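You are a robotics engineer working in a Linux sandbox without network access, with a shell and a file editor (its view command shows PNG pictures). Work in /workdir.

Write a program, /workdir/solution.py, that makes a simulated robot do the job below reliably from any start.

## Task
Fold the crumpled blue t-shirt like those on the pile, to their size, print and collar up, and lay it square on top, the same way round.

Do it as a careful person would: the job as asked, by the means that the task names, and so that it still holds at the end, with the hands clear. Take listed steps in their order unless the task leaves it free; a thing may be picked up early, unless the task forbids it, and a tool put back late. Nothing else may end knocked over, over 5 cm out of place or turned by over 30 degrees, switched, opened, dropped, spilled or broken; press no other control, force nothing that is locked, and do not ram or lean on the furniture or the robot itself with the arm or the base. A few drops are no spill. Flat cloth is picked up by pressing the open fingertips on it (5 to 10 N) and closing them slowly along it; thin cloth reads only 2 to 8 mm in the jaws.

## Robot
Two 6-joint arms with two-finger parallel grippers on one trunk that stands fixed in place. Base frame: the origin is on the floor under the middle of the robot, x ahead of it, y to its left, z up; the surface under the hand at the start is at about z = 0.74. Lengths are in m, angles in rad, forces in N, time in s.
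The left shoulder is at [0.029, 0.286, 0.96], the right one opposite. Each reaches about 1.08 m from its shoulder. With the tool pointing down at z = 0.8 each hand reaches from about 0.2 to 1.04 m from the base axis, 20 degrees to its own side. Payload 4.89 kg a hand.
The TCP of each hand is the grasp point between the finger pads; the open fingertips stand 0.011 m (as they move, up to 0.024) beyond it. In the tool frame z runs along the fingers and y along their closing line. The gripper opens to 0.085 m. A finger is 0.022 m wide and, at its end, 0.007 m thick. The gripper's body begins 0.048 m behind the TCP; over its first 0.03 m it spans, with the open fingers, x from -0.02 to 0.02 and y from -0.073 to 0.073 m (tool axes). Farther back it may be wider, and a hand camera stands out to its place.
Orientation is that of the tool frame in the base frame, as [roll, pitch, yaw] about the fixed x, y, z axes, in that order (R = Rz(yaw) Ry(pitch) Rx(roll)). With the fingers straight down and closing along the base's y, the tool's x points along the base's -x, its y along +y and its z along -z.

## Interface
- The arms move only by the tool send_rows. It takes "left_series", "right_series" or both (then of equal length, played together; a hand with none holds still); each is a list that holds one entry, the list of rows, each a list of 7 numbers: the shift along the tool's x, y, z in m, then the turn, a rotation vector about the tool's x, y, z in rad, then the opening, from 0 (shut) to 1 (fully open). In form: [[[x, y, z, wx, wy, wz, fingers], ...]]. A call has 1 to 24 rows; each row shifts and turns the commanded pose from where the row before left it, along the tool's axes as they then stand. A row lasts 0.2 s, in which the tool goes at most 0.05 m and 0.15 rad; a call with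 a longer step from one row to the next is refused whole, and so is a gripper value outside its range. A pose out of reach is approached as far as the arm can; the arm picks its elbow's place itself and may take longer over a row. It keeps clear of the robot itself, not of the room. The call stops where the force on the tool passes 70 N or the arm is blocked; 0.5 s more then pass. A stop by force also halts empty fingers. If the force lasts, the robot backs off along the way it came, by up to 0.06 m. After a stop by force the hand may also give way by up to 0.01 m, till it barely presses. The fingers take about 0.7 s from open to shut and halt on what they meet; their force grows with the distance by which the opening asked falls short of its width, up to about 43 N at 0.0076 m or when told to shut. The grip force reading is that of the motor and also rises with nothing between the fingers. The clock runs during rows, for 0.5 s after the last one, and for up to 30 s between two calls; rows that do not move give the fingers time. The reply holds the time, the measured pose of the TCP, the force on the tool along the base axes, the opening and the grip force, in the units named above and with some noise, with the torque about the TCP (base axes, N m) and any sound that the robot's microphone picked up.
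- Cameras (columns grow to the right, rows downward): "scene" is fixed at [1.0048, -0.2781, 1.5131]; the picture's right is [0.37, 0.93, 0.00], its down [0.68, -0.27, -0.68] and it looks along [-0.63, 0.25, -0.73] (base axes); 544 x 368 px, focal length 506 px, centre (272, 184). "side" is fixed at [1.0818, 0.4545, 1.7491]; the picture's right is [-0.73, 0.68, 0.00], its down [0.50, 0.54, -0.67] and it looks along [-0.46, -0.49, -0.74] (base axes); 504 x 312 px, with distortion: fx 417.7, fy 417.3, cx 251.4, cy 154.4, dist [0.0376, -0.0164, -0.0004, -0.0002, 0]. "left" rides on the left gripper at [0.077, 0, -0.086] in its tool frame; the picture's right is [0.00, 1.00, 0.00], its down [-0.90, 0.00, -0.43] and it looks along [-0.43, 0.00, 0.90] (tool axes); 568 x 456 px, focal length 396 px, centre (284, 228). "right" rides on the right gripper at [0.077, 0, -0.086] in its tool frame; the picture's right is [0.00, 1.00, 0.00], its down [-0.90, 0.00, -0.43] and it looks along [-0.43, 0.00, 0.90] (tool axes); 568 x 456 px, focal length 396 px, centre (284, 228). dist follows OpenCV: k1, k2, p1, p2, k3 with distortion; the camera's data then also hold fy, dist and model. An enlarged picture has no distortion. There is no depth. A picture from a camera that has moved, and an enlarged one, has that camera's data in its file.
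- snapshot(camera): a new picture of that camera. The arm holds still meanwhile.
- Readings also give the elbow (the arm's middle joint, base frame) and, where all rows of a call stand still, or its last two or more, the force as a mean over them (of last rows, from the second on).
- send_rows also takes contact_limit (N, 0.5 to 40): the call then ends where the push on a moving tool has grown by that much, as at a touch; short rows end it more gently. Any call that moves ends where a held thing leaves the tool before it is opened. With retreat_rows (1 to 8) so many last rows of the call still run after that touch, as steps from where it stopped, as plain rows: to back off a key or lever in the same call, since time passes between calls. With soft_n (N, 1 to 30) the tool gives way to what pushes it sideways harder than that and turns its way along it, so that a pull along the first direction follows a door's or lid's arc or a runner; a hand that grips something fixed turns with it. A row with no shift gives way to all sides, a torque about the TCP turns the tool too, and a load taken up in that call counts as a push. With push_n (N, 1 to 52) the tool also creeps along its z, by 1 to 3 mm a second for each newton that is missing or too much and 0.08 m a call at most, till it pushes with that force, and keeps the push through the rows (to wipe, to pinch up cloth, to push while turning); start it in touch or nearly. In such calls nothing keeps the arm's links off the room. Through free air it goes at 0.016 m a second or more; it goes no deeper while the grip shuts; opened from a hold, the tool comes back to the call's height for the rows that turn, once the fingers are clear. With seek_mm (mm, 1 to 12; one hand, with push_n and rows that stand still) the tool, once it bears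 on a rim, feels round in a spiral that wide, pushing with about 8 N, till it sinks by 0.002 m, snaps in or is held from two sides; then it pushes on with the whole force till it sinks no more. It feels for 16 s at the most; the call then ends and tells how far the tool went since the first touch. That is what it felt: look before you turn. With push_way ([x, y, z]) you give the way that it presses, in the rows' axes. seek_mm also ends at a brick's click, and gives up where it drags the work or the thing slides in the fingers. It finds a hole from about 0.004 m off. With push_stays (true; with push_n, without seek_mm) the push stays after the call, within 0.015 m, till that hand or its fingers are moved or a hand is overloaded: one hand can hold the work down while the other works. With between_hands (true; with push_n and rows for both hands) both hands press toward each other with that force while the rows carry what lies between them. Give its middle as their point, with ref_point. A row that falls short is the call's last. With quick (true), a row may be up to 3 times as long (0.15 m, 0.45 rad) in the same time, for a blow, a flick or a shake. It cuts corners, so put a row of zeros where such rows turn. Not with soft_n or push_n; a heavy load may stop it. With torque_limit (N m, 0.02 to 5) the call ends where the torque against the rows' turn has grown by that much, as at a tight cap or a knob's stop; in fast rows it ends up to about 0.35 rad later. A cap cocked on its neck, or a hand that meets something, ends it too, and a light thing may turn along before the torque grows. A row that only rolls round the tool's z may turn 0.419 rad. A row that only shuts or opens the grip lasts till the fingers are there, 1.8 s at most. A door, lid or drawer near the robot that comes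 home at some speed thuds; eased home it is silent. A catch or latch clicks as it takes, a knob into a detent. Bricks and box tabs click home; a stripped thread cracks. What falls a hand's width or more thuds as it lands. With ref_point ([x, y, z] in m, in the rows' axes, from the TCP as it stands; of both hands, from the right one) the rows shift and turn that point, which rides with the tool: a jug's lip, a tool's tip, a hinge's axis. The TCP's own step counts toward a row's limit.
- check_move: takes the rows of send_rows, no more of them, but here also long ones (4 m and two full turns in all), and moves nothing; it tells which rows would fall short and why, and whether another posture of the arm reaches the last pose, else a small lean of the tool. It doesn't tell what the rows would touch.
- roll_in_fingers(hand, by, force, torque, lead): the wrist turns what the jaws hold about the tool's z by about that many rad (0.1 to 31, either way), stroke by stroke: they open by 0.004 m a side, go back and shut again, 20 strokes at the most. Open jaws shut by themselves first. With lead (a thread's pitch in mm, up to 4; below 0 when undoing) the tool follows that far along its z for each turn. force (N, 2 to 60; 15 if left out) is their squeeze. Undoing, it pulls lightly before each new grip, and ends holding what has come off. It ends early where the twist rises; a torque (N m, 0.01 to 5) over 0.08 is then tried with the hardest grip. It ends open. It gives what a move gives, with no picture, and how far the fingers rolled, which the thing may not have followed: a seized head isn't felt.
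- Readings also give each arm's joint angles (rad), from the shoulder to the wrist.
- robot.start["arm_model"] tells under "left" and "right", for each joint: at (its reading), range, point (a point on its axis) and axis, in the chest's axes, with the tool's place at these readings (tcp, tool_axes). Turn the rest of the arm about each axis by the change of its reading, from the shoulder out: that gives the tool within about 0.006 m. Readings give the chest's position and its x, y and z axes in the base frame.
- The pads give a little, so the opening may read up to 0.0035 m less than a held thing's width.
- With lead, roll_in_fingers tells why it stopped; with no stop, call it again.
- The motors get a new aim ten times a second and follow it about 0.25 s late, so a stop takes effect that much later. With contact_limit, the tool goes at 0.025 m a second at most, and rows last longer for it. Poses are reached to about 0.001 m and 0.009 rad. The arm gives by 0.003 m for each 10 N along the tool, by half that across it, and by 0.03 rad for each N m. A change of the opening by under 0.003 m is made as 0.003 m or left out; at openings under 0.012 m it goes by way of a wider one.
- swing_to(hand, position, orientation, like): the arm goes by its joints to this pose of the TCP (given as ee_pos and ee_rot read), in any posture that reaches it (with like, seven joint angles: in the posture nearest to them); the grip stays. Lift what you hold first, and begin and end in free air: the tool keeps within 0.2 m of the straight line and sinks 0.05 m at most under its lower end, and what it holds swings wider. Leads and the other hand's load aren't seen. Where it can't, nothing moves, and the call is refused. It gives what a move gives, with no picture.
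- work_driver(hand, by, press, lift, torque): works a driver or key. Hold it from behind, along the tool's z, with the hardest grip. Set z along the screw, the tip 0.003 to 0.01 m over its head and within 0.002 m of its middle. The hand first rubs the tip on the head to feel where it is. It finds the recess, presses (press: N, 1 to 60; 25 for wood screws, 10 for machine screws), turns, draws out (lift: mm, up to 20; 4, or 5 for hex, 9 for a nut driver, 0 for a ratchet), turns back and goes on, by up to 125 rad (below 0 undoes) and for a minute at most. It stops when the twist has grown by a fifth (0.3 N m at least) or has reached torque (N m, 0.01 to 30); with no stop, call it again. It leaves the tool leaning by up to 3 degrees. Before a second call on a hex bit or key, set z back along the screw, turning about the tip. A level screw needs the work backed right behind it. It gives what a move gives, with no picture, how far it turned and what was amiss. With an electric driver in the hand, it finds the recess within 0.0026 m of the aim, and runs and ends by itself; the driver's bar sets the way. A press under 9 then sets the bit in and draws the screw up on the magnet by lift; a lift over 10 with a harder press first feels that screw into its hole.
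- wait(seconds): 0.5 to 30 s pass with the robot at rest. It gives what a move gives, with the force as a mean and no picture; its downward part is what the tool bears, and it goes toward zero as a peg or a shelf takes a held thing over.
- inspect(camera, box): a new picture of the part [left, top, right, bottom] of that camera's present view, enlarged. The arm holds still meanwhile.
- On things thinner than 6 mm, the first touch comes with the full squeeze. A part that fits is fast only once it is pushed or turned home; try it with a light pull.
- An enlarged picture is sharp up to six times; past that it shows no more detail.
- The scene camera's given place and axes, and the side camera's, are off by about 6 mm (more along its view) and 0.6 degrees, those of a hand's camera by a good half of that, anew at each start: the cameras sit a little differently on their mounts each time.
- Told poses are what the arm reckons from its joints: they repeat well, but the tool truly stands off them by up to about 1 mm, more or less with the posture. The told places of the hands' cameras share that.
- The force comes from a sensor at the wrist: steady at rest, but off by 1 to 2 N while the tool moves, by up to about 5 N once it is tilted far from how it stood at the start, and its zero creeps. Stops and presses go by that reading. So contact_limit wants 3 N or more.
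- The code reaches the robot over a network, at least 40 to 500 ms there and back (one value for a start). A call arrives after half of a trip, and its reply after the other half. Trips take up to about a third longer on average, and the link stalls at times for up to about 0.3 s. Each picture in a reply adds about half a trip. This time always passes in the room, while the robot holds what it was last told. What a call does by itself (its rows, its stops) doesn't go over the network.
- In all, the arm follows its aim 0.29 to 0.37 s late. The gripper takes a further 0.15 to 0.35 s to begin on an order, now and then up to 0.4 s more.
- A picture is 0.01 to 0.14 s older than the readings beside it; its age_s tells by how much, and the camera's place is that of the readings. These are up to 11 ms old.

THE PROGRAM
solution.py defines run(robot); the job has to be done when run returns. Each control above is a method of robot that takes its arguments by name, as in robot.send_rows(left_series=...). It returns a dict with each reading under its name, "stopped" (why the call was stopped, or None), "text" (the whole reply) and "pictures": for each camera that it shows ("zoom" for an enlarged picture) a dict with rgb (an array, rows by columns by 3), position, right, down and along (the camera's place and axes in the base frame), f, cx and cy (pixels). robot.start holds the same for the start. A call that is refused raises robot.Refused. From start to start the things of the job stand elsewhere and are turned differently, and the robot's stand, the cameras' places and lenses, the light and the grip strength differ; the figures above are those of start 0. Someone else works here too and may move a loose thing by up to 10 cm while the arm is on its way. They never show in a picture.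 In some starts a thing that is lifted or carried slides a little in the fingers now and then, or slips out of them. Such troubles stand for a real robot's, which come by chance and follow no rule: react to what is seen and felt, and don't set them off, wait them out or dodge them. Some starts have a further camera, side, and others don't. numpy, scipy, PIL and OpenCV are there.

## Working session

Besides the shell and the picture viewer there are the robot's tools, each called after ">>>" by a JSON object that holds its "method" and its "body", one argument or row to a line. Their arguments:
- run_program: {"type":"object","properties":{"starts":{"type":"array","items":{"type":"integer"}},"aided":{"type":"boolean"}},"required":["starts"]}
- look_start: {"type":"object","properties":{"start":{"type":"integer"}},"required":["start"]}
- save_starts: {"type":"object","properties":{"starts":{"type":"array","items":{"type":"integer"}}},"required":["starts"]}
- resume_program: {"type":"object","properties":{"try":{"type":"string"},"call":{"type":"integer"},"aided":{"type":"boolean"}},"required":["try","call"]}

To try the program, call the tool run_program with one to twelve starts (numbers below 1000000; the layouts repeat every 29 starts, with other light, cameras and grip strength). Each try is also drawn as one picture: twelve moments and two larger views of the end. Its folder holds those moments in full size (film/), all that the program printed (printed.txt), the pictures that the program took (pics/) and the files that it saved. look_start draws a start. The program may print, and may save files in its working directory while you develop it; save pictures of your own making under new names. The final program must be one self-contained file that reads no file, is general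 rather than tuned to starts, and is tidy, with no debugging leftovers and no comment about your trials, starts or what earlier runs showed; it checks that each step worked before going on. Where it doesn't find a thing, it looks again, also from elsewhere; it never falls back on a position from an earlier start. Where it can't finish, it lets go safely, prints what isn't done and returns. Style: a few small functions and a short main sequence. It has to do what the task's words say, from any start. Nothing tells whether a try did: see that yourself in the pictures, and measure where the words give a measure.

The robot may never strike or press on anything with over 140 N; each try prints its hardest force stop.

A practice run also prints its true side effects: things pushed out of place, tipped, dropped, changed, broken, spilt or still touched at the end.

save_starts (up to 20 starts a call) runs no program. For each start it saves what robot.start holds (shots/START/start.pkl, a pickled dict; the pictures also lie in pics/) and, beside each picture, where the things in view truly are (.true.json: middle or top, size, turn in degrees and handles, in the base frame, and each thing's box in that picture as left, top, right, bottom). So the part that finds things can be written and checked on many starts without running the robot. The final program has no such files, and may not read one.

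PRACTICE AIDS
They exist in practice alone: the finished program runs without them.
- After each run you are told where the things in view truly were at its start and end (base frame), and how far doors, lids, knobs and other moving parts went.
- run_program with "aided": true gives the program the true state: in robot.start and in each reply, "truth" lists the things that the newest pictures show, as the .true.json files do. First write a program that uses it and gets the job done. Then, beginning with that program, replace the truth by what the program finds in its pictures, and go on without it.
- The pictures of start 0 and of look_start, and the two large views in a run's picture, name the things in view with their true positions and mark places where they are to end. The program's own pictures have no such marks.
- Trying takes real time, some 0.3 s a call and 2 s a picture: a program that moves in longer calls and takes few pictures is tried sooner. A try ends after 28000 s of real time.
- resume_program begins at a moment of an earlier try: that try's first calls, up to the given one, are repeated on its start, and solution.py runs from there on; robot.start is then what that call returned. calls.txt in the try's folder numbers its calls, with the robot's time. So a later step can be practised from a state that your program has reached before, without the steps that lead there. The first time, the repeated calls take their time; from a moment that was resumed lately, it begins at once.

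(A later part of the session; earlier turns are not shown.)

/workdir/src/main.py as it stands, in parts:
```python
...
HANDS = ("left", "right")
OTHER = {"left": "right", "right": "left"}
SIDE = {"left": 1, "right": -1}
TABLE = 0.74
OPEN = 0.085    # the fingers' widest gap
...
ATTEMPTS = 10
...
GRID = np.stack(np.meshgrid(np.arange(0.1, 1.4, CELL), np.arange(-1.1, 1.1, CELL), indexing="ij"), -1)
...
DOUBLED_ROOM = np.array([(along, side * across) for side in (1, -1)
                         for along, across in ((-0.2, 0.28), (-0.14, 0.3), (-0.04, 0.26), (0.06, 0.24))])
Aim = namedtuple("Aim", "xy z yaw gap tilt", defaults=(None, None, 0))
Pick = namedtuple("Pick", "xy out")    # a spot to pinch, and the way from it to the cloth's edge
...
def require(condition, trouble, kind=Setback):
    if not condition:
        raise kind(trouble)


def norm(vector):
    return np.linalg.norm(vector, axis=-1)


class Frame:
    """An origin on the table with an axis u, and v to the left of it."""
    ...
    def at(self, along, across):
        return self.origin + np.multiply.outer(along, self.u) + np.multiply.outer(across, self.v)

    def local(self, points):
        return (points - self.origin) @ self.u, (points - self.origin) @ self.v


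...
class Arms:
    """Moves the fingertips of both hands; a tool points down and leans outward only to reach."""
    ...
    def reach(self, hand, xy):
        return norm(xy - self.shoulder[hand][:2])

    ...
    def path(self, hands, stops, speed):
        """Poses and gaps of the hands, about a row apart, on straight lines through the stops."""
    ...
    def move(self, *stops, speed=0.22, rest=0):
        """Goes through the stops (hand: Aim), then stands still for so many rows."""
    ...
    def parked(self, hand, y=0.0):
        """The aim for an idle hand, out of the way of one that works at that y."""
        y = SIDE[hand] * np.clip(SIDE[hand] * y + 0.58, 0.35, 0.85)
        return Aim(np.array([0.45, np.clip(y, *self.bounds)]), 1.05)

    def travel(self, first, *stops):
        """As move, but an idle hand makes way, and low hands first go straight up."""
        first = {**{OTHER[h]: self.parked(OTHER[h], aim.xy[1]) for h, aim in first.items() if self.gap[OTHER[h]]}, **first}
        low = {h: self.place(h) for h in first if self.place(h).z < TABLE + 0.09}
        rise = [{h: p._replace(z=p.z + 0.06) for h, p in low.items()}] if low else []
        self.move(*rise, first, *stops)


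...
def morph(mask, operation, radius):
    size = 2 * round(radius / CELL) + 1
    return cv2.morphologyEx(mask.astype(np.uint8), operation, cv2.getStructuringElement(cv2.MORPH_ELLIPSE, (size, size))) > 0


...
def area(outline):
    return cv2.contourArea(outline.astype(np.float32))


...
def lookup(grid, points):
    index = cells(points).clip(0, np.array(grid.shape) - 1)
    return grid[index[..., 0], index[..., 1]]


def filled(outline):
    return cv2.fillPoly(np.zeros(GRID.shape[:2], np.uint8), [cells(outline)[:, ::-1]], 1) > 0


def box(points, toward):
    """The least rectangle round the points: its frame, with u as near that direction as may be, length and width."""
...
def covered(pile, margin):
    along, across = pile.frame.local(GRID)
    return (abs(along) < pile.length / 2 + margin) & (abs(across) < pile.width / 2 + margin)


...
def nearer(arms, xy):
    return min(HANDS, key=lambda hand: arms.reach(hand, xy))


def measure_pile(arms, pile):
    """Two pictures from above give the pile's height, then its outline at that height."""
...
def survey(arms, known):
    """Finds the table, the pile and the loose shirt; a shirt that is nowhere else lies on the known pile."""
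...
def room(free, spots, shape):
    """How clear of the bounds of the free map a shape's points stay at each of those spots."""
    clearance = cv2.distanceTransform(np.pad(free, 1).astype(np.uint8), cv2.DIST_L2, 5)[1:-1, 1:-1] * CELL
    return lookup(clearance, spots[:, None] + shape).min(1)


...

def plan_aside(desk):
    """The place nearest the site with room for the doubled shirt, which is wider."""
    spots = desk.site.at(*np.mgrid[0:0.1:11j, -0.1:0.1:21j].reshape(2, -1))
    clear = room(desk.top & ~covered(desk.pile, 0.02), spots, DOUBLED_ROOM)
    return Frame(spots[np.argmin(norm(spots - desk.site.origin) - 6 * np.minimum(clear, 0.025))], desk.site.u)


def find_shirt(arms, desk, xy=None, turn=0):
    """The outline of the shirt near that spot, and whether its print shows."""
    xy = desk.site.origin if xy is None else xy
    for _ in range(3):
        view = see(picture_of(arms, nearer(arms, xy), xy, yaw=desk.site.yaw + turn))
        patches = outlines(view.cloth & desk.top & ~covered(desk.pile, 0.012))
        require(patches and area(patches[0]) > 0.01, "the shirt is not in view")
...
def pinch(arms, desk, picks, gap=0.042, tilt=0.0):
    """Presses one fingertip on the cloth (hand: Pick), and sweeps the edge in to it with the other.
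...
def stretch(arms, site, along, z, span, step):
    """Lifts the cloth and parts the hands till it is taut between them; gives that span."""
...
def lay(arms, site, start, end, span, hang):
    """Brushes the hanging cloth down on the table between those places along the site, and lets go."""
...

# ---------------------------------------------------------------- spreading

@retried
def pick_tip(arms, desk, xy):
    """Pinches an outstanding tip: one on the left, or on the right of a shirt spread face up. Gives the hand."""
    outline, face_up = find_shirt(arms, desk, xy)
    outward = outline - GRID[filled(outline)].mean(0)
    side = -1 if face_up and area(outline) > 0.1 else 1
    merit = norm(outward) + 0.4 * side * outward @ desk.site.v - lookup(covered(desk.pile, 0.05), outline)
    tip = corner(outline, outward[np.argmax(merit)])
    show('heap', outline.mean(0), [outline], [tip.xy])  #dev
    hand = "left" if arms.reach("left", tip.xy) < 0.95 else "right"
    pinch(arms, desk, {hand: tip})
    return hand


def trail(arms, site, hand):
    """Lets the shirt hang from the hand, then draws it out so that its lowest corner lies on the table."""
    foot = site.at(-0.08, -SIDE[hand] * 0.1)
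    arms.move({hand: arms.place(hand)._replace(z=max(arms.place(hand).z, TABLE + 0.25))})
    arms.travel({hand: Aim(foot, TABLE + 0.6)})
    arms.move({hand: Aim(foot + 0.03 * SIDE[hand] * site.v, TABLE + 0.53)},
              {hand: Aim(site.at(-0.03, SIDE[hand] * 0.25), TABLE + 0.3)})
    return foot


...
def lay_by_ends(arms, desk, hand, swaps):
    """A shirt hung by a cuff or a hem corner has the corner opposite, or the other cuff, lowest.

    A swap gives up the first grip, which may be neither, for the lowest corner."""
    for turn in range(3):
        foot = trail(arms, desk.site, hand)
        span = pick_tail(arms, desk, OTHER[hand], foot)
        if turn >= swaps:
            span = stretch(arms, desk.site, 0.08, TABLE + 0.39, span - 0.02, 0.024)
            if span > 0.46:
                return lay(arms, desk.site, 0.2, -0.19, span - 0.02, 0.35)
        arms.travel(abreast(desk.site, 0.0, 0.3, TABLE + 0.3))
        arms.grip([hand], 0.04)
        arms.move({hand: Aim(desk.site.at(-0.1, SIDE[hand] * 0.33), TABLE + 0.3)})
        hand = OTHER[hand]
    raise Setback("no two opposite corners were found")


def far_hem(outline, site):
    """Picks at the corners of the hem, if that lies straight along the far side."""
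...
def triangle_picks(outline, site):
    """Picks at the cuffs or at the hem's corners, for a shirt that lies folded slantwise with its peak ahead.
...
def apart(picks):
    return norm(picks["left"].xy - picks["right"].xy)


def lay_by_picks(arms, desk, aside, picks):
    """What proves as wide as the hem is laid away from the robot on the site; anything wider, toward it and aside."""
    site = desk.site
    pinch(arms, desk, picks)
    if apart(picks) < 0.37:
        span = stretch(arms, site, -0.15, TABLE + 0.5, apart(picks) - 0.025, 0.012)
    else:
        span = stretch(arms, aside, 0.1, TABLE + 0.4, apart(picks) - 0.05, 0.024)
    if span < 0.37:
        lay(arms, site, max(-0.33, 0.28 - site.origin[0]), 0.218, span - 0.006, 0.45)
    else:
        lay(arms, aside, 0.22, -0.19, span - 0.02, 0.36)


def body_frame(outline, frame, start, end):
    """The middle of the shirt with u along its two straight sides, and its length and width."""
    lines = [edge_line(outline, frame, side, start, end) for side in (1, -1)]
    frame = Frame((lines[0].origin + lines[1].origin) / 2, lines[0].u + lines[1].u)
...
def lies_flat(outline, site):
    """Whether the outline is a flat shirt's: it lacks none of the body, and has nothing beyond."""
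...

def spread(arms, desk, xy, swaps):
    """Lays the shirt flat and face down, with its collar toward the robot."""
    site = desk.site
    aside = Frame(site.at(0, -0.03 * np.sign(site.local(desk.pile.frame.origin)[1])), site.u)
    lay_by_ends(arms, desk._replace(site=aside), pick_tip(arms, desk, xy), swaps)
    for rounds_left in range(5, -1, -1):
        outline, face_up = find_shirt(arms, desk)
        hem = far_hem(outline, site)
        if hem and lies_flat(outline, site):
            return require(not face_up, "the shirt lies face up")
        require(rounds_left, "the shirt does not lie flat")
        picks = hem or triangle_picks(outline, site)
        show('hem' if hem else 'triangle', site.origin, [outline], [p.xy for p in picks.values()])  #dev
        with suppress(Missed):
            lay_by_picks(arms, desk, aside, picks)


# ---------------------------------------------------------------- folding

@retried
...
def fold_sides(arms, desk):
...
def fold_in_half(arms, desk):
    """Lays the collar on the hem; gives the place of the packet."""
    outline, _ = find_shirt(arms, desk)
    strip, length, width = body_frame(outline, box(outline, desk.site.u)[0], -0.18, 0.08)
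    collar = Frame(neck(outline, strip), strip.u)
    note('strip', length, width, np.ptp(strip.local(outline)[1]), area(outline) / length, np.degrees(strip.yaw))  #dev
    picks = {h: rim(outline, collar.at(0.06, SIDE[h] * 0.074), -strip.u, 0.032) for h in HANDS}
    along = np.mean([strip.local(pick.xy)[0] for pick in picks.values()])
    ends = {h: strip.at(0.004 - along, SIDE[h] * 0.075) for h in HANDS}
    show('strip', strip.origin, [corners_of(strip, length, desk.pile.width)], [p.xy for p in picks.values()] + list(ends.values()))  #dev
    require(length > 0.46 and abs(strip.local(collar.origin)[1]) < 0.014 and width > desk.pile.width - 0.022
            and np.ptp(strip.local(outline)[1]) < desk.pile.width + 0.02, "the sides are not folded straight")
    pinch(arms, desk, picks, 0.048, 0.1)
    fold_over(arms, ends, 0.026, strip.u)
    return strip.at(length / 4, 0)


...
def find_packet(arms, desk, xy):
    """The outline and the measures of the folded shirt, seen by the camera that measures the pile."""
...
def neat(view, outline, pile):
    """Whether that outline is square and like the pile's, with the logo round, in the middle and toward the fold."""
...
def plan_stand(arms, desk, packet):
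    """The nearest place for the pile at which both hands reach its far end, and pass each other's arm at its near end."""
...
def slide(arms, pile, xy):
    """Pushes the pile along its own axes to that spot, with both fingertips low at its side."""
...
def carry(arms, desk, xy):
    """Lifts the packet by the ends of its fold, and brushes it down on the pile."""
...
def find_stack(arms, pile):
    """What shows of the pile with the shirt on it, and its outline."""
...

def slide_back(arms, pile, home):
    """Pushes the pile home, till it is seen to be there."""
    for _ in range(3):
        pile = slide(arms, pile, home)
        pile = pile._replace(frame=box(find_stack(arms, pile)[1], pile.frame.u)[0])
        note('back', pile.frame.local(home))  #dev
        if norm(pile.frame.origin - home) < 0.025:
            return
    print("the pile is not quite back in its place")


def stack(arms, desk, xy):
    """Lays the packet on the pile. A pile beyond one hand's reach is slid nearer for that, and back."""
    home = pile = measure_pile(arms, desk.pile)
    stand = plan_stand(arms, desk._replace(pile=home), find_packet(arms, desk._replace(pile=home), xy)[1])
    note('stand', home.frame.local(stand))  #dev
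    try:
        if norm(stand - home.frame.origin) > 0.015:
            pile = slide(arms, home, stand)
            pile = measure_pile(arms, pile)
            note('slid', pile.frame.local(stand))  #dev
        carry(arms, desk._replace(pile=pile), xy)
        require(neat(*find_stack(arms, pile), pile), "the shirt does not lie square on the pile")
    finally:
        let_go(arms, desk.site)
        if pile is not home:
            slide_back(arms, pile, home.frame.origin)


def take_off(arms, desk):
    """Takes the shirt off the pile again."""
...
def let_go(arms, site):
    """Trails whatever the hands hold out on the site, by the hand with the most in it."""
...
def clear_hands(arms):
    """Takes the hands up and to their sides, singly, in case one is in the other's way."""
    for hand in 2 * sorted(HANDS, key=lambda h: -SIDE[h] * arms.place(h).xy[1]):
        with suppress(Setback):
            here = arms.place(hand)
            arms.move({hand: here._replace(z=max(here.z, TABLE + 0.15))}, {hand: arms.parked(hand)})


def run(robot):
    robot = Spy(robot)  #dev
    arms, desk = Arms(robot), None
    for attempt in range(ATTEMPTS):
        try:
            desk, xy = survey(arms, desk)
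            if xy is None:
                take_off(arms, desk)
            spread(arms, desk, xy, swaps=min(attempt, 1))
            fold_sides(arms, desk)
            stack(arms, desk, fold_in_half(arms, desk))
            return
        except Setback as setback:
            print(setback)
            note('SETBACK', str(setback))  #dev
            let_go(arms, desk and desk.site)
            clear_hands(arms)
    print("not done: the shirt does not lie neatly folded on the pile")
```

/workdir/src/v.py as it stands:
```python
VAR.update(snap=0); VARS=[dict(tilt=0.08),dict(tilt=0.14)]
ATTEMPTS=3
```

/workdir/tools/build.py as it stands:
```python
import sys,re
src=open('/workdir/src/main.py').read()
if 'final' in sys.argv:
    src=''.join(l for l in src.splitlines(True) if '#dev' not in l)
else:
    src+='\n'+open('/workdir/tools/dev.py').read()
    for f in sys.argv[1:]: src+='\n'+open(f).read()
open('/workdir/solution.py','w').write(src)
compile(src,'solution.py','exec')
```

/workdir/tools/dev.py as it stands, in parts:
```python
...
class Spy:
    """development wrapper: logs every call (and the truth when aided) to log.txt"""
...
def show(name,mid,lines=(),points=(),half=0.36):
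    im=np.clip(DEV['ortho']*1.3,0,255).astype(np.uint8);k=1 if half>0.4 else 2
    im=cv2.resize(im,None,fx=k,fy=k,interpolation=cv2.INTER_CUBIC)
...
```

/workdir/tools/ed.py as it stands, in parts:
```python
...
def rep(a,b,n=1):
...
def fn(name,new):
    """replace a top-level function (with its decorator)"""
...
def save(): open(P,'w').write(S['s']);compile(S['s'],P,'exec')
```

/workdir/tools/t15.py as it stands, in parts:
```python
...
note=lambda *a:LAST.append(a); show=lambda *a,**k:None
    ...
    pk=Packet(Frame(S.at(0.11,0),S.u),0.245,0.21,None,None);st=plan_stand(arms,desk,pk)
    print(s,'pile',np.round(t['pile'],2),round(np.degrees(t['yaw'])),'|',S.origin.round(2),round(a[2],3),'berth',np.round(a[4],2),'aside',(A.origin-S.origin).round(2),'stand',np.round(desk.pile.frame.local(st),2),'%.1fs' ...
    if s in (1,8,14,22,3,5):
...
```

View /workdir/view/a.png

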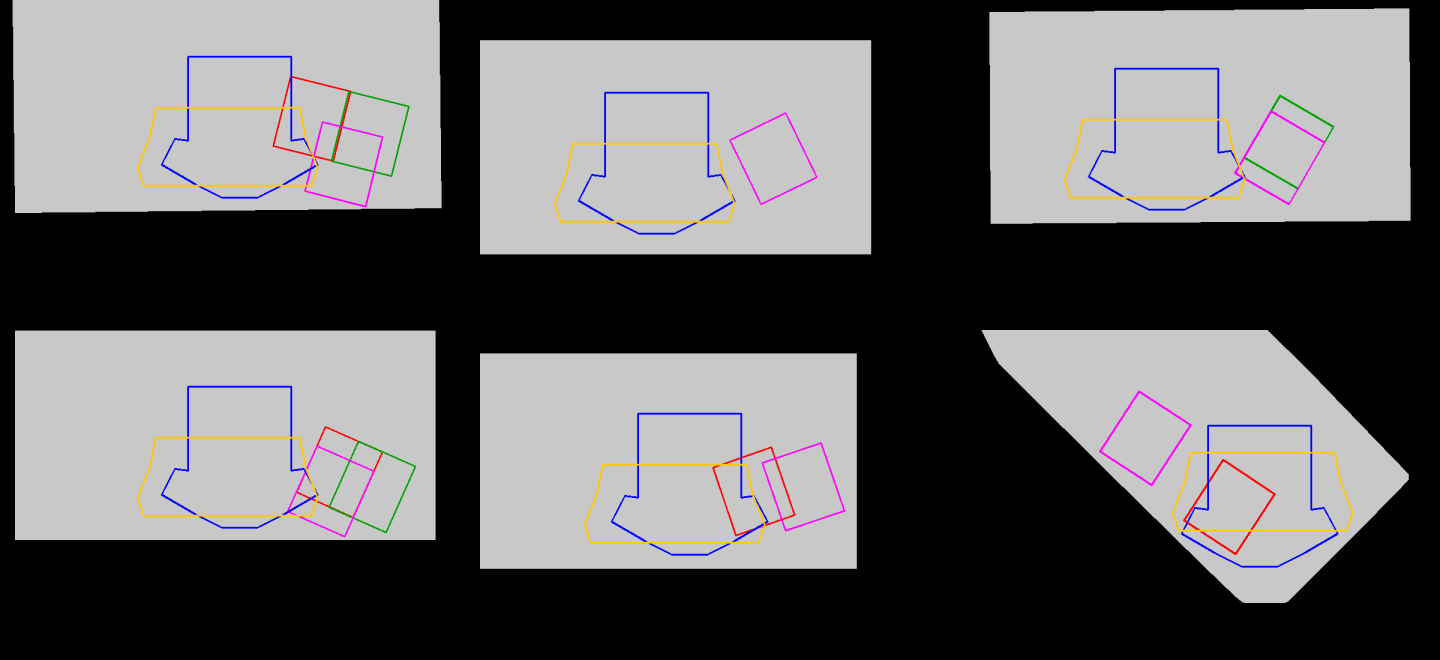

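```bash
cd /workdir && python - <<'E'
import sys; sys.path.insert(0,'tools')
from ed import *
fn('plan_aside','''
def plan_aside(desk):
    """The place nearest the site with room for the doubled shirt, which is wider, and for the hands that lay it."""
    spots = desk.site.at(*np.mgrid[0:0.1:11j, -0.1:0.1:21j].reshape(2, -1))
    plans = []
    for yaw in (0, 0.78, -0.78):
        axes = Frame((0, 0), np.array([np.cos(yaw), np.sin(yaw)]))
        clear = np.minimum(room(desk.top & ~covered(desk.pile, 0.02), spots, axes.at(*DOUBLED_ROOM.T)),
                           room(desk.top, spots, axes.at(0.23, np.array([0.3, -0.3]))))
        cost = norm(spots - desk.site.origin) - 6 * np.minimum(clear, 0.025) + 0.03 * abs(yaw)
        plans.append((cost.min(), Frame(spots[np.argmin(cost)], axes.u)))
    return min(plans, key=lambda plan: plan[0])[1]
''')
fn('corner','''
def corner(outline, direction, bite=0.025, favour=0):
    """The pick that far inside the outline's farthest point in that direction."""
    tip = outline[np.argmax(outline @ direction + favour)]
    out = tip - GRID[filled(outline) & (norm(GRID - tip) < 0.05)].mean(0)
    return Pick(tip - bite * out / norm(out), out / norm(out))
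''')
fn('pick_tip','''
@retried
def pick_tip(arms, desk, xy):
    """Pinches an outstanding tip: one on the left, or on the right of a shirt spread face up. Gives the hand."""
    outline, face_up = find_shirt(arms, desk, xy)
    outward = outline - GRID[filled(outline)].mean(0)
    side = -1 if face_up and area(outline) > 0.1 else 1
    free = morph(desk.top, cv2.MORPH_ERODE, 0.016) & ~covered(desk.pile, 0.05)
    handy = lookup(free, outline) & (np.min([arms.reach(h, outline) for h in HANDS], 0) < 1.02)
    tip = corner(outline, outward[np.argmax(norm(outward) + 0.4 * side * outward @ desk.site.v + handy)], favour=handy)
    show('heap', outline.mean(0), [outline], [tip.xy])  #dev
    hand = "left" if arms.reach("left", tip.xy) < 0.95 else nearer(arms, tip.xy)
    pinch(arms, desk, {hand: tip})
    return hand


def make_room(arms, desk, hand):
    """Slides the pile to its berth, while that hand holds the shirt up out of the way."""
    if norm(desk.berth - desk.pile.frame.origin) > 0.03:
        arms.move({hand: arms.place(hand)._replace(z=TABLE + 0.25)}, {hand: Aim(arms.place(hand).xy, TABLE + 0.62)})
        slide(arms, desk, desk.berth)
        arms.travel({OTHER[hand]: arms.parked(OTHER[hand])})
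''')
rep("Aim(desk.site.at(-0.1, SIDE[hand] * 0.33), TABLE + 0.3)","Aim(desk.site.at(-0.11, SIDE[hand] * 0.3), TABLE + 0.3)")
fn('lay_by_picks','''
def lay_by_picks(arms, desk, aside, picks):
    """What proves as wide as the hem is laid away from the robot on the site; anything wider, toward it and aside.

    Gives the place that it was laid on."""
    site = desk.site
    pinch(arms, desk, picks)
    if apart(picks) < 0.37:
        span = stretch(arms, site, -0.15, TABLE + 0.5, apart(picks) - 0.025, 0.012)
    else:
        span = stretch(arms, aside, 0.1, TABLE + 0.4, apart(picks) - 0.05, 0.024)
    if span < 0.37:
        lay(arms, site, max(-0.33, 0.28 - site.origin[0]), 0.218, span - 0.006, 0.45)
        return site
    lay(arms, aside, 0.22, -0.19, span - 0.02, 0.36)
    return aside
''')
fn('spread','''
def spread(arms, desk, xy, swaps):
    """Lays the shirt flat and face down, with its collar toward the robot."""
    hand = pick_tip(arms, desk, xy)
    make_room(arms, desk, hand)
    place = aside = plan_aside(desk)
    note('aside', aside.origin - desk.site.origin, aside.yaw)  #dev
    lay_by_ends(arms, replace(desk, site=aside), hand, swaps)
    for rounds_left in range(5, -1, -1):
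        outline, face_up = find_shirt(arms, replace(desk, site=place))
        hem = far_hem(outline, place)
        if hem and place is desk.site and lies_flat(outline, place):
            return require(not face_up, "the shirt lies face up")
        require(rounds_left, "the shirt does not lie flat")
        picks = hem or triangle_picks(outline, place)
        show('hem' if hem else 'triangle', place.origin, [outline], [p.xy for p in picks.values()])  #dev
        with suppress(Missed):
            place = lay_by_picks(arms, desk, aside, picks)
''')
rep("strip.at(0.004 - along,","strip.at(0.002 - along,")
fn('slide','')
rep('''# ---------------------------------------------------------------- spreading
''','''def slide(arms, desk, xy):
    """Pushes the pile along its own axes to that spot, with both fingertips of a free hand low at its side."""
    pile, middle = desk.pile, desk.pile.frame.origin
    hand = min((h for h in HANDS if arms.gap[h]), key=lambda h: arms.reach(h, middle))
    desk.home = middle if desk.home is None else desk.home
    for axis, size in ((pile.frame.u, pile.length), (pile.frame.v, pile.width)):
        distance = (xy - middle) @ axis
        if abs(distance) > 0.005:
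            way = np.sign(distance) * axis
            yaw = pile.frame.yaw + np.pi / 2 * (way @ pile.frame.v)
            start, end = middle - (size / 2 + 0.05) * way, middle + (abs(distance) - size / 2) * way
            arms.travel({hand: Aim(start, TABLE + 0.16, yaw, OPEN)}, {hand: Aim(start, TABLE - 0.004, yaw)})
            arms.move({hand: Aim(end, TABLE - 0.004, yaw)}, {hand: Aim(end - 0.03 * way, TABLE + 0.01, yaw)},
                      {hand: Aim(end - 0.03 * way, TABLE + 0.16, yaw)}, speed=0.1)
            middle = middle + distance * axis
            desk.pile = pile._replace(frame=Frame(middle, pile.frame.u))


# ---------------------------------------------------------------- spreading
''')
fn('slide_back','''
def slide_back(arms, desk, xy):
    """Pushes the pile back to that spot, till it is seen to be there."""
    with suppress(Setback):
        for _ in range(4):
            if xy is None or norm(desk.pile.frame.origin - xy) < 0.022:
                return
            slide(arms, desk, xy)
            frame, *sizes = box(find_stack(arms, desk.pile)[1], desk.pile.frame.u)
            if max(sizes) < 0.3:
                desk.pile = desk.pile._replace(frame=frame)
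            note('back', desk.pile.frame.local(xy), np.degrees(desk.pile.frame.yaw))  #dev
    print("the pile is not quite back in its place")
''')
fn('stack','''
def stack(arms, desk, xy):
    """Lays the packet on the pile. A pile beyond one hand's reach is slid nearer for that."""
    desk.pile = measure_pile(arms, desk.pile)
    berth, stand = desk.pile.frame.origin, plan_stand(arms, desk, find_packet(arms, desk, xy)[1])
    note('stand', desk.pile.frame.local(stand))  #dev
    try:
        if norm(stand - berth) > 0.015:
            slide(arms, desk, stand)
            desk.pile = measure_pile(arms, desk.pile)
            note('slid', desk.pile.frame.local(stand))  #dev
        carry(arms, desk, xy)
        require(neat(*find_stack(arms, desk.pile), desk.pile), "the shirt does not lie square on the pile")
    except Setback:
        let_go(arms, desk.site)
        slide_back(arms, desk, berth)
        raise
''')
fn('run','''
def run(robot):
    robot = Spy(robot)  #dev
    arms, desk = Arms(robot), None
    for attempt in range(ATTEMPTS):
        try:
            desk, xy = survey(arms, desk)
            if xy is None:
                take_off(arms, desk)
            spread(arms, desk, xy, swaps=min(attempt, 1))
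            fold_sides(arms, desk)
            stack(arms, desk, fold_in_half(arms, desk))
            break
        except (Setback, ValueError) as trouble:    # the latter: an outline too odd to be measured
            print(trouble)
            note('SETBACK', repr(trouble))  #dev
            let_go(arms, desk and desk.site)
            clear_hands(arms)
    else:
        print("not done: the shirt does not lie neatly folded on the pile")
    if desk:
        slide_back(arms, desk, desk.home)
''')
save()
E
sed -i "s/'aside',(A.origin-S.origin).round(2),/'aside',(A.origin-S.origin).round(2),round(A.yaw,2),/" tools/t15.py; python tools/t15.py; grep -n "_replace(pile\|_replace(site" src/main.py
```

```text
0 pile [ 0.61 -0.32] -3 | [0.69 0.09] 0.962 berth [0. 0.] aside [0.02 0.04] 0.0 stand [0. 0.] 0.3s
1 pile [ 0.81 -0.24] -14 | [0.78 0.  ] 1.007 berth [ 0.  -0.2] aside [0.   0.04] 0.0 stand [-0.12  0.06] 0.1s
2 pile [ 0.54 -0.31] 3 | [0.61 0.13] 0.913 berth [0. 0.] aside [0.   0.01] 0.0 stand [0. 0.] 0.3s
3 pile [ 0.68 -0.18] 26 | [0.66 0.21] 0.999 berth [0. 0.] aside [0.   0.04] 0.0 stand [0. 0.] 0.3s
4 pile [ 0.68 -0.42] -16 | [0.69 0.01] 0.927 berth [0. 0.] aside [0.   0.05] 0.0 stand [-0.08 -0.  ] 0.2s
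5 pile [ 0.73 -0.3 ] -30 | [0.74 0.11] 1.015 berth [0. 0.] aside [0.   0.04] 0.0 stand [-0.06 -0.  ] 0.1s
6 pile [ 0.84 -0.38] -24 | [0.79 0.02] 1.023 berth [0. 0.] aside [0.03 0.05] 0.0 stand [-0.18  0.02] 0.1s
7 pile [ 0.7  -0.35] 29 | [0.69 0.04] 0.939 berth [0. 0.] aside [0.02 0.04] 0.0 stand [0. 0.] 0.2s
8 pile [ 0.73 -0.34] -24 | [0.78 0.  ] 1.007 berth [ 0.   -0.12] aside [0.   0.04] 0.0 stand [-0.07  0.12] 0.1s
9 pile [ 0.72 -0.48] 28 | [0.74 0.  ] 0.969 berth [0. 0.] aside [0. 0.] 0.0 stand [-0.01  0.03] 0.1s
10 pile [ 0.68 -0.28] 30 | [0.65 0.11] 0.937 berth [0. 0.] aside [0.   0.05] 0.0 stand [0. 0.] 0.3s
11 pile [ 0.66 -0.34] -11 | [0.69 0.09] 0.962 berth [0. 0.] aside [0.   0.04] 0.0 stand [0. 0.] 0.3s
12 pile [ 0.54 -0.31] 12 | [0.61 0.13] 0.913 berth [0. 0.] aside [0. 0.] 0.0 stand [0. 0.] 0.5s
13 pile [ 0.55 -0.42] -17 | [0.62 0.05] 0.881 berth [0. 0.] aside [0.   0.01] 0.0 stand [0. 0.] 0.4s
14 pile [ 0.67 -0.11] 19 | [0.69 0.1 ] 0.967 berth [-0.04 -0.16] aside [0.   0.05] 0.0 stand [0. 0.] 0.2s
15 pile [ 0.56 -0.24] -27 | [0.65 0.21] 0.99 berth [0. 0.] aside [0.02 0.03] 0.0 stand [0. 0.] 0.4s
16 pile [ 0.53 -0.34] -2 | [0.59 0.11] 0.885 berth [0. 0.] aside [0. 0.] 0.0 stand [0. 0.] 0.3s
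17 pile [ 0.44 -0.48] 27 | [0.56 0.  ] 0.805 berth [0. 0.] aside [0. 0.] 0.0 stand [ 0.1 -0. ] 0.3s
18 pile [ 0.61 -0.28] -6 | [0.69 0.14] 0.986 berth [0. 0.] aside [0.   0.04] 0.0 stand [0. 0.] 0.3s
19 pile [ 0.59 -0.63] -11 | [0.63 0.  ] 0.868 berth [0. 0.] aside [0. 0.] 0.0 stand [-0.12  0.11] 0.3s
20 pile [ 0.66 -0.28] -1 | [0.69 0.14] 0.986 berth [0. 0.] aside [0.   0.04] 0.0 stand [0. 0.] 0.3s
21 pile [ 0.44 -0.34] 1 | [0.59 0.1 ] 0.88 berth [0. 0.] aside [0.   0.01] 0.0 stand [0. 0.] 0.5s
22 pile [ 0.62 -0.1 ] -33 | [ 0.65 -0.2 ] 0.985 berth [0.04 0.36] aside [ 0.02 -0.02] 0.78 stand [0. 0.] 0.1s
23 pile [ 0.74 -0.42] 11 | [0.74 0.  ] 0.969 berth [0. 0.] aside [0.   0.01] 0.0 stand [-0.    0.05] 0.2s
24 pile [ 0.6  -0.32] -2 | [0.62 0.13] 0.921 berth [0. 0.] aside [0. 0.] 0.0 stand [0. 0.] 0.5s
25 pile [ 0.43 -0.39] 10 | [0.56 0.06] 0.834 berth [0. 0.] aside [0. 0.] 0.0 stand [ 0.02 -0.  ] 0.3s
26 pile [ 0.73 -0.42] -17 | [0.78 0.02] 1.014 berth [0. 0.] aside [0.   0.04] 0.0 stand [-0.09  0.06] 0.1s
27 pile [ 0.68 -0.6 ] 20 | [0.67 0.  ] 0.905 berth [0. 0.] aside [0. 0.] 0.0 stand [-0.01  0.12] 0.3s
28 pile [ 0.62 -0.21] 11 | [0.64 0.18] 0.965 berth [0. 0.] aside [0.   0.04] 0.0 stand [0. 0.] 0.5s
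```

View /workdir/view/a.png

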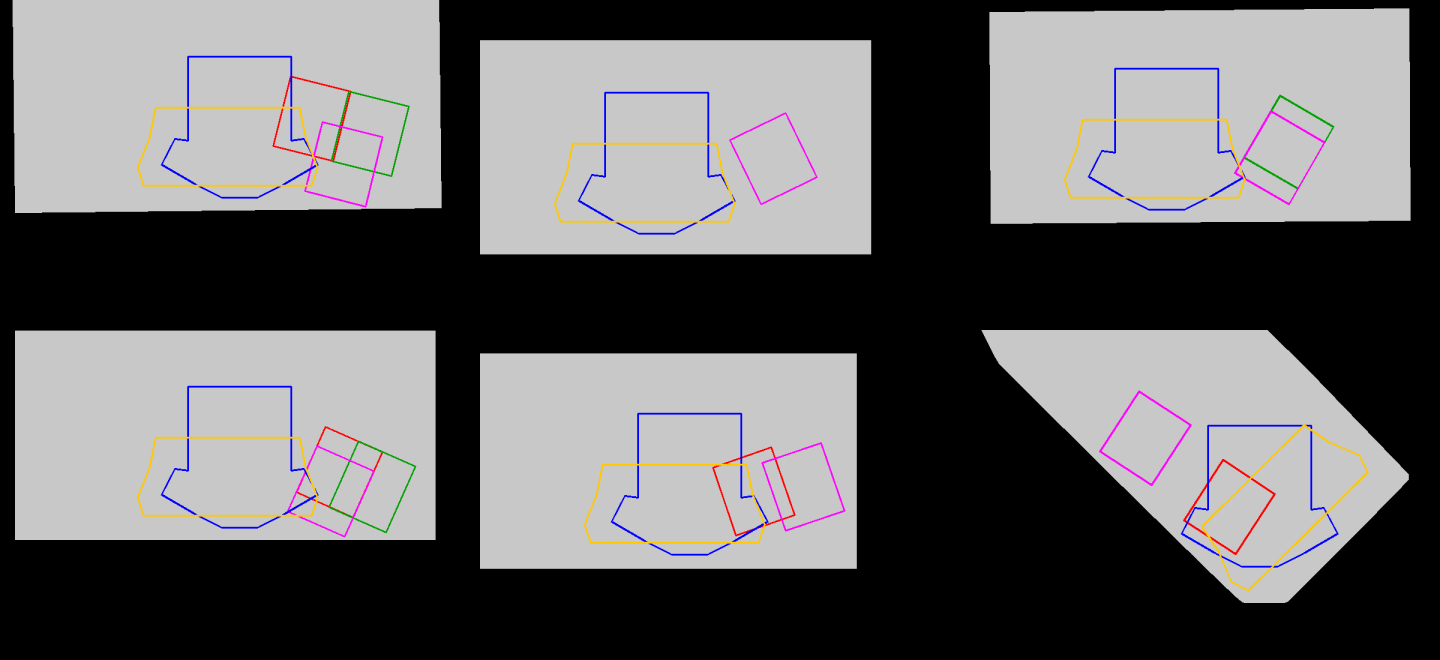

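```bash
cd /workdir && python tools/build.py src/v.py && python -m pyflakes src/main.py 2>/dev/null | grep -v "note\|show\|DEV\|snap\|cams\|Spy\|corners_of"
```

```text
(no output)
```

>>> {"method": "run_program", "body": {
  "starts": [109,117,95,101,138,146,124,130,93,92,90,102]
}}

```text
start 109: the program ran to its end; ended at 576 s after 250 calls; force stops 0; side effects: none; picture: runs/038_start109/film.png
truly, at the start (base frame, m): blue t-shirt middle [0.843, 0.167, 0.766], its own corners (two of the hem, then the upper outer ends) [[0.787, 0.187, 0.746], [0.838, 0.204, 0.742], [0.828, 0.136, 0.741], [0.94, 0.276, 0.747]], the middle of its top edge [0.899, 0.169, 0.742], 20% lying open; folded blue t-shirt middle [0.616, -0.104, 0.771], turned -123.0 degrees; folded blue t-shirt middle [0.617, -0.107, 0.75], turned -125.0 degrees
truly, at the end (base frame, m): blue t-shirt middle [0.589, -0.247, 0.752], its own corners (two of the hem, then the upper outer ends) [[0.885, -0.342, 0.742], [0.719, -0.163, 0.747], [0.46, -0.157, 0.768], [0.492, -0.345, 0.758]], the middle of its top edge [0.417, -0.19, 0.742], 44% lying open
the sides are not folded straight
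the shirt lies face up
the fingers missed the cloth
the shirt lies face up
not done: the shirt does not lie neatly folded on the pile

start 117: the program ran to its end; ended at 540 s after 240 calls; force stops 0; side effects: none; picture: runs/038_start117/film.png
truly, at the start (base frame, m): blue t-shirt middle [0.74, 0.055, 0.766], its own corners (two of the hem, then the upper outer ends) [[0.683, 0.041, 0.746], [0.716, 0.083, 0.742], [0.745, 0.021, 0.741], [0.76, 0.2, 0.747]], the middle of its top edge [0.786, 0.088, 0.742], 21% lying open; folded blue t-shirt middle [0.811, -0.243, 0.771], turned -104.0 degrees; folded blue t-shirt middle [0.807, -0.254, 0.75], turned -106.0 degrees
truly, at the end (base frame, m): blue t-shirt middle [0.805, -0.238, 0.795], its own corners (two of the hem, then the upper outer ends) [[0.921, -0.255, 0.79], [0.908, -0.319, 0.789], [0.825, -0.218, 0.809], [0.779, -0.224, 0.786]], the middle of its top edge [0.909, -0.282, 0.789], 27% lying open
the sides are not folded straight

start 95: the program ran to its end; ended at 312 s after 126 calls; force stops 0; side effects: none; picture: runs/038_start95/film.png
truly, at the start (base frame, m): blue t-shirt middle [0.711, 0.141, 0.766], its own corners (two of the hem, then the upper outer ends) [[0.659, 0.11, 0.746], [0.679, 0.16, 0.742], [0.725, 0.109, 0.741], [0.69, 0.285, 0.747]], the middle of its top edge [0.745, 0.184, 0.742], 20% lying open; folded blue t-shirt middle [0.733, -0.336, 0.771], turned -114.0 degrees; folded blue t-shirt middle [0.728, -0.338, 0.75], turned -117.0 degrees
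truly, at the end (base frame, m): blue t-shirt middle [0.718, -0.336, 0.795], its own corners (two of the hem, then the upper outer ends) [[0.837, -0.349, 0.796], [0.799, -0.443, 0.791], [0.741, -0.336, 0.786], [0.756, -0.272, 0.791]], the middle of its top edge [0.821, -0.388, 0.793], 28% lying open

start 101: the program ran to its end; ended at 708 s after 305 calls; force stops 0; side effects: none; picture: runs/038_start101/film.png
truly, at the start (base frame, m): blue t-shirt middle [0.649, 0.317, 0.766], its own corners (two of the hem, then the upper outer ends) [[0.589, 0.319, 0.746], [0.633, 0.35, 0.742], [0.644, 0.282, 0.741], [0.709, 0.45, 0.747]], the middle of its top edge [0.702, 0.335, 0.742], 20% lying open; folded blue t-shirt middle [0.67, -0.111, 0.771], turned -71.0 degrees; folded blue t-shirt middle [0.672, -0.114, 0.75], turned -74.0 degrees
truly, at the end (base frame, m): blue t-shirt middle [0.657, 0.104, 0.747], its own corners (two of the hem, then the upper outer ends) [[0.89, -0.043, 0.742], [0.906, 0.233, 0.745], [0.503, 0.206, 0.753], [0.558, -0.017, 0.746]], the middle of its top edge [0.434, 0.118, 0.742], 73% lying open
the sides are not folded straight
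the shirt does not lie flat
the shirt lies face up
not done: the shirt does not lie neatly folded on the pile

start 138: the program ran to its end; ended at 407 s after 165 calls; force stops 0; side effects: none; picture: runs/038_start138/film.png
truly, at the start (base frame, m): blue t-shirt middle [0.843, 0.167, 0.766], its own corners (two of the hem, then the upper outer ends) [[0.787, 0.187, 0.746], [0.838, 0.204, 0.742], [0.828, 0.136, 0.741], [0.94, 0.276, 0.747]], the middle of its top edge [0.899, 0.169, 0.742], 20% lying open; folded blue t-shirt middle [0.616, -0.104, 0.771], turned -123.0 degrees; folded blue t-shirt middle [0.617, -0.107, 0.75], turned -125.0 degrees
truly, at the end (base frame, m): blue t-shirt middle [0.596, -0.282, 0.77], its own corners (two of the hem, then the upper outer ends) [[0.522, -0.269, 0.742], [0.676, -0.391, 0.742], [0.661, -0.307, 0.741], [0.515, -0.287, 0.757]], the middle of its top edge [0.61, -0.246, 0.743], 21% lying open
the shirt is not folded neatly
the shirt does not hang loose
the fingers missed the cloth
the fingers missed the cloth
the shirt does not hang loose
not done: the shirt does not lie neatly folded on the pile

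start 146: the program ran to its end; ended at 805 s after 362 calls; force stops 0; side effects: none; picture: runs/038_start146/film.png
truly, at the start (base frame, m): blue t-shirt middle [0.74, 0.055, 0.766], its own corners (two of the hem, then the upper outer ends) [[0.683, 0.041, 0.746], [0.716, 0.083, 0.742], [0.745, 0.021, 0.741], [0.76, 0.2, 0.747]], the middle of its top edge [0.786, 0.088, 0.742], 21% lying open; folded blue t-shirt middle [0.811, -0.243, 0.771], turned -104.0 degrees; folded blue t-shirt middle [0.807, -0.254, 0.75], turned -106.0 degrees
truly, at the end (base frame, m): blue t-shirt middle [0.899, 0.072, 0.749], its own corners (two of the hem, then the upper outer ends) [[0.64, -0.043, 0.742], [0.745, 0.19, 0.741], [0.918, 0.16, 0.753], [1.026, -0.115, 0.764]], the middle of its top edge [0.957, 0.035, 0.742], 64% lying open
the shirt does not lie square on the pile
the shirt does not lie flat
the left hand fell short
not done: the shirt does not lie neatly folded on the pile

start 124: the program ran to its end; ended at 695 s after 296 calls; force stops 0; side effects: none; picture: runs/038_start124/film.png
truly, at the start (base frame, m): blue t-shirt middle [0.711, 0.141, 0.766], its own corners (two of the hem, then the upper outer ends) [[0.659, 0.11, 0.746], [0.679, 0.16, 0.742], [0.725, 0.109, 0.741], [0.69, 0.285, 0.747]], the middle of its top edge [0.745, 0.184, 0.742], 20% lying open; folded blue t-shirt middle [0.733, -0.336, 0.771], turned -114.0 degrees; folded blue t-shirt middle [0.728, -0.338, 0.75], turned -117.0 degrees
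truly, at the end (base frame, m): blue t-shirt middle [0.922, 0.073, 0.747], its own corners (two of the hem, then the upper outer ends) [[0.775, 0.29, 0.75], [0.657, 0.007, 0.746], [1.027, -0.151, 0.755], [0.923, 0.223, 0.743]], the middle of its top edge [0.957, -0.018, 0.742], 67% lying open
the shirt does not lie square on the pile
the left hand fell short
the shirt is still bunched up
not done: the shirt does not lie neatly folded on the pile

start 130: the program ran to its end; ended at 325 s after 124 calls; force stops 0; side effects: none; picture: runs/038_start130/film.png
truly, at the start (base frame, m): blue t-shirt middle [0.649, 0.317, 0.766], its own corners (two of the hem, then the upper outer ends) [[0.589, 0.319, 0.746], [0.633, 0.35, 0.742], [0.644, 0.282, 0.741], [0.709, 0.45, 0.747]], the middle of its top edge [0.702, 0.335, 0.742], 20% lying open; folded blue t-shirt middle [0.67, -0.111, 0.771], turned -71.0 degrees; folded blue t-shirt middle [0.672, -0.114, 0.75], turned -74.0 degrees
truly, at the end (base frame, m): blue t-shirt middle [0.657, -0.107, 0.794], its own corners (two of the hem, then the upper outer ends) [[0.759, -0.061, 0.792], [0.799, -0.13, 0.792], [0.68, -0.065, 0.802], [0.622, -0.022, 0.793]], the middle of its top edge [0.773, -0.094, 0.793], 27% lying open

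start 93: the program ran to its end; ended at 283 s after 110 calls; force stops 0; side effects: none; picture: runs/038_start93/film.png
truly, at the start (base frame, m): blue t-shirt middle [0.716, -0.032, 0.766], its own corners (two of the hem, then the upper outer ends) [[0.656, -0.035, 0.746], [0.697, 0.0, 0.742], [0.713, -0.067, 0.741], [0.765, 0.106, 0.747]], the middle of its top edge [0.767, -0.01, 0.742], 20% lying open
truly, at the end (base frame, m): blue t-shirt middle [0.836, -0.376, 0.791], its own corners (two of the hem, then the upper outer ends) [[0.973, -0.405, 0.794], [0.933, -0.489, 0.778], [0.868, -0.336, 0.8], [0.843, -0.398, 0.786]], the middle of its top edge [0.928, -0.419, 0.79], 31% lying open

start 92: the program ran to its end; ended at 289 s after 124 calls; force stops 0; side effects: none; picture: runs/038_start92/film.png
truly, at the start (base frame, m): blue t-shirt middle [0.635, 0.08, 0.766], its own corners (two of the hem, then the upper outer ends) [[0.575, 0.071, 0.746], [0.613, 0.11, 0.742], [0.636, 0.045, 0.741], [0.67, 0.222, 0.747]], the middle of its top edge [0.683, 0.107, 0.742], 21% lying open; folded blue t-shirt middle [0.733, -0.302, 0.771], turned -120.0 degrees; folded blue t-shirt middle [0.728, -0.303, 0.75], turned -122.0 degrees
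truly, at the end (base frame, m): blue t-shirt middle [0.733, -0.305, 0.794], its own corners (two of the hem, then the upper outer ends) [[0.823, -0.355, 0.796], [0.783, -0.422, 0.791], [0.733, -0.323, 0.786], [0.746, -0.224, 0.79]], the middle of its top edge [0.831, -0.371, 0.789], 28% lying open

start 90: the program ran to its end; ended at 226 s after 98 calls; force stops 0; side effects: none; picture: runs/038_start90/film.png
truly, at the start (base frame, m): blue t-shirt middle [0.562, 0.18, 0.766], its own corners (two of the hem, then the upper outer ends) [[0.504, 0.168, 0.746], [0.538, 0.209, 0.742], [0.566, 0.146, 0.741], [0.588, 0.324, 0.747]], the middle of its top edge [0.609, 0.211, 0.742], 20% lying open; folded blue t-shirt middle [0.678, -0.175, 0.771], turned -64.0 degrees; folded blue t-shirt middle [0.68, -0.183, 0.75], turned -67.0 degrees
truly, at the end (base frame, m): blue t-shirt middle [0.664, -0.183, 0.794], its own corners (two of the hem, then the upper outer ends) [[0.768, -0.085, 0.795], [0.829, -0.185, 0.797], [0.658, -0.202, 0.79], [0.589, -0.18, 0.804]], the middle of its top edge [0.766, -0.139, 0.789], 29% lying open

start 102: the program ran to its end; ended at 368 s after 160 calls; force stops 0; side effects: none; picture: runs/038_start102/film.png
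truly, at the start (base frame, m): blue t-shirt middle [0.556, 0.119, 0.766], its own corners (two of the hem, then the upper outer ends) [[0.5, 0.098, 0.746], [0.529, 0.144, 0.742], [0.564, 0.085, 0.741], [0.562, 0.265, 0.747]], the middle of its top edge [0.598, 0.155, 0.742], 21% lying open; folded blue t-shirt middle [0.557, -0.24, 0.771], turned -117.0 degrees; folded blue t-shirt middle [0.551, -0.242, 0.75], turned -120.0 degrees
truly, at the end (base frame, m): blue t-shirt middle [0.621, 0.259, 0.769], its own corners (two of the hem, then the upper outer ends) [[0.693, 0.269, 0.758], [0.679, 0.238, 0.742], [0.588, 0.207, 0.741], [0.687, 0.271, 0.744]], the middle of its top edge [0.677, 0.184, 0.767], 20% lying open
the fingers missed the cloth
the shirt is not folded neatly
the shirt does not hang loose
the shirt does not hang loose
not done: the shirt does not lie neatly folded on the pile
```

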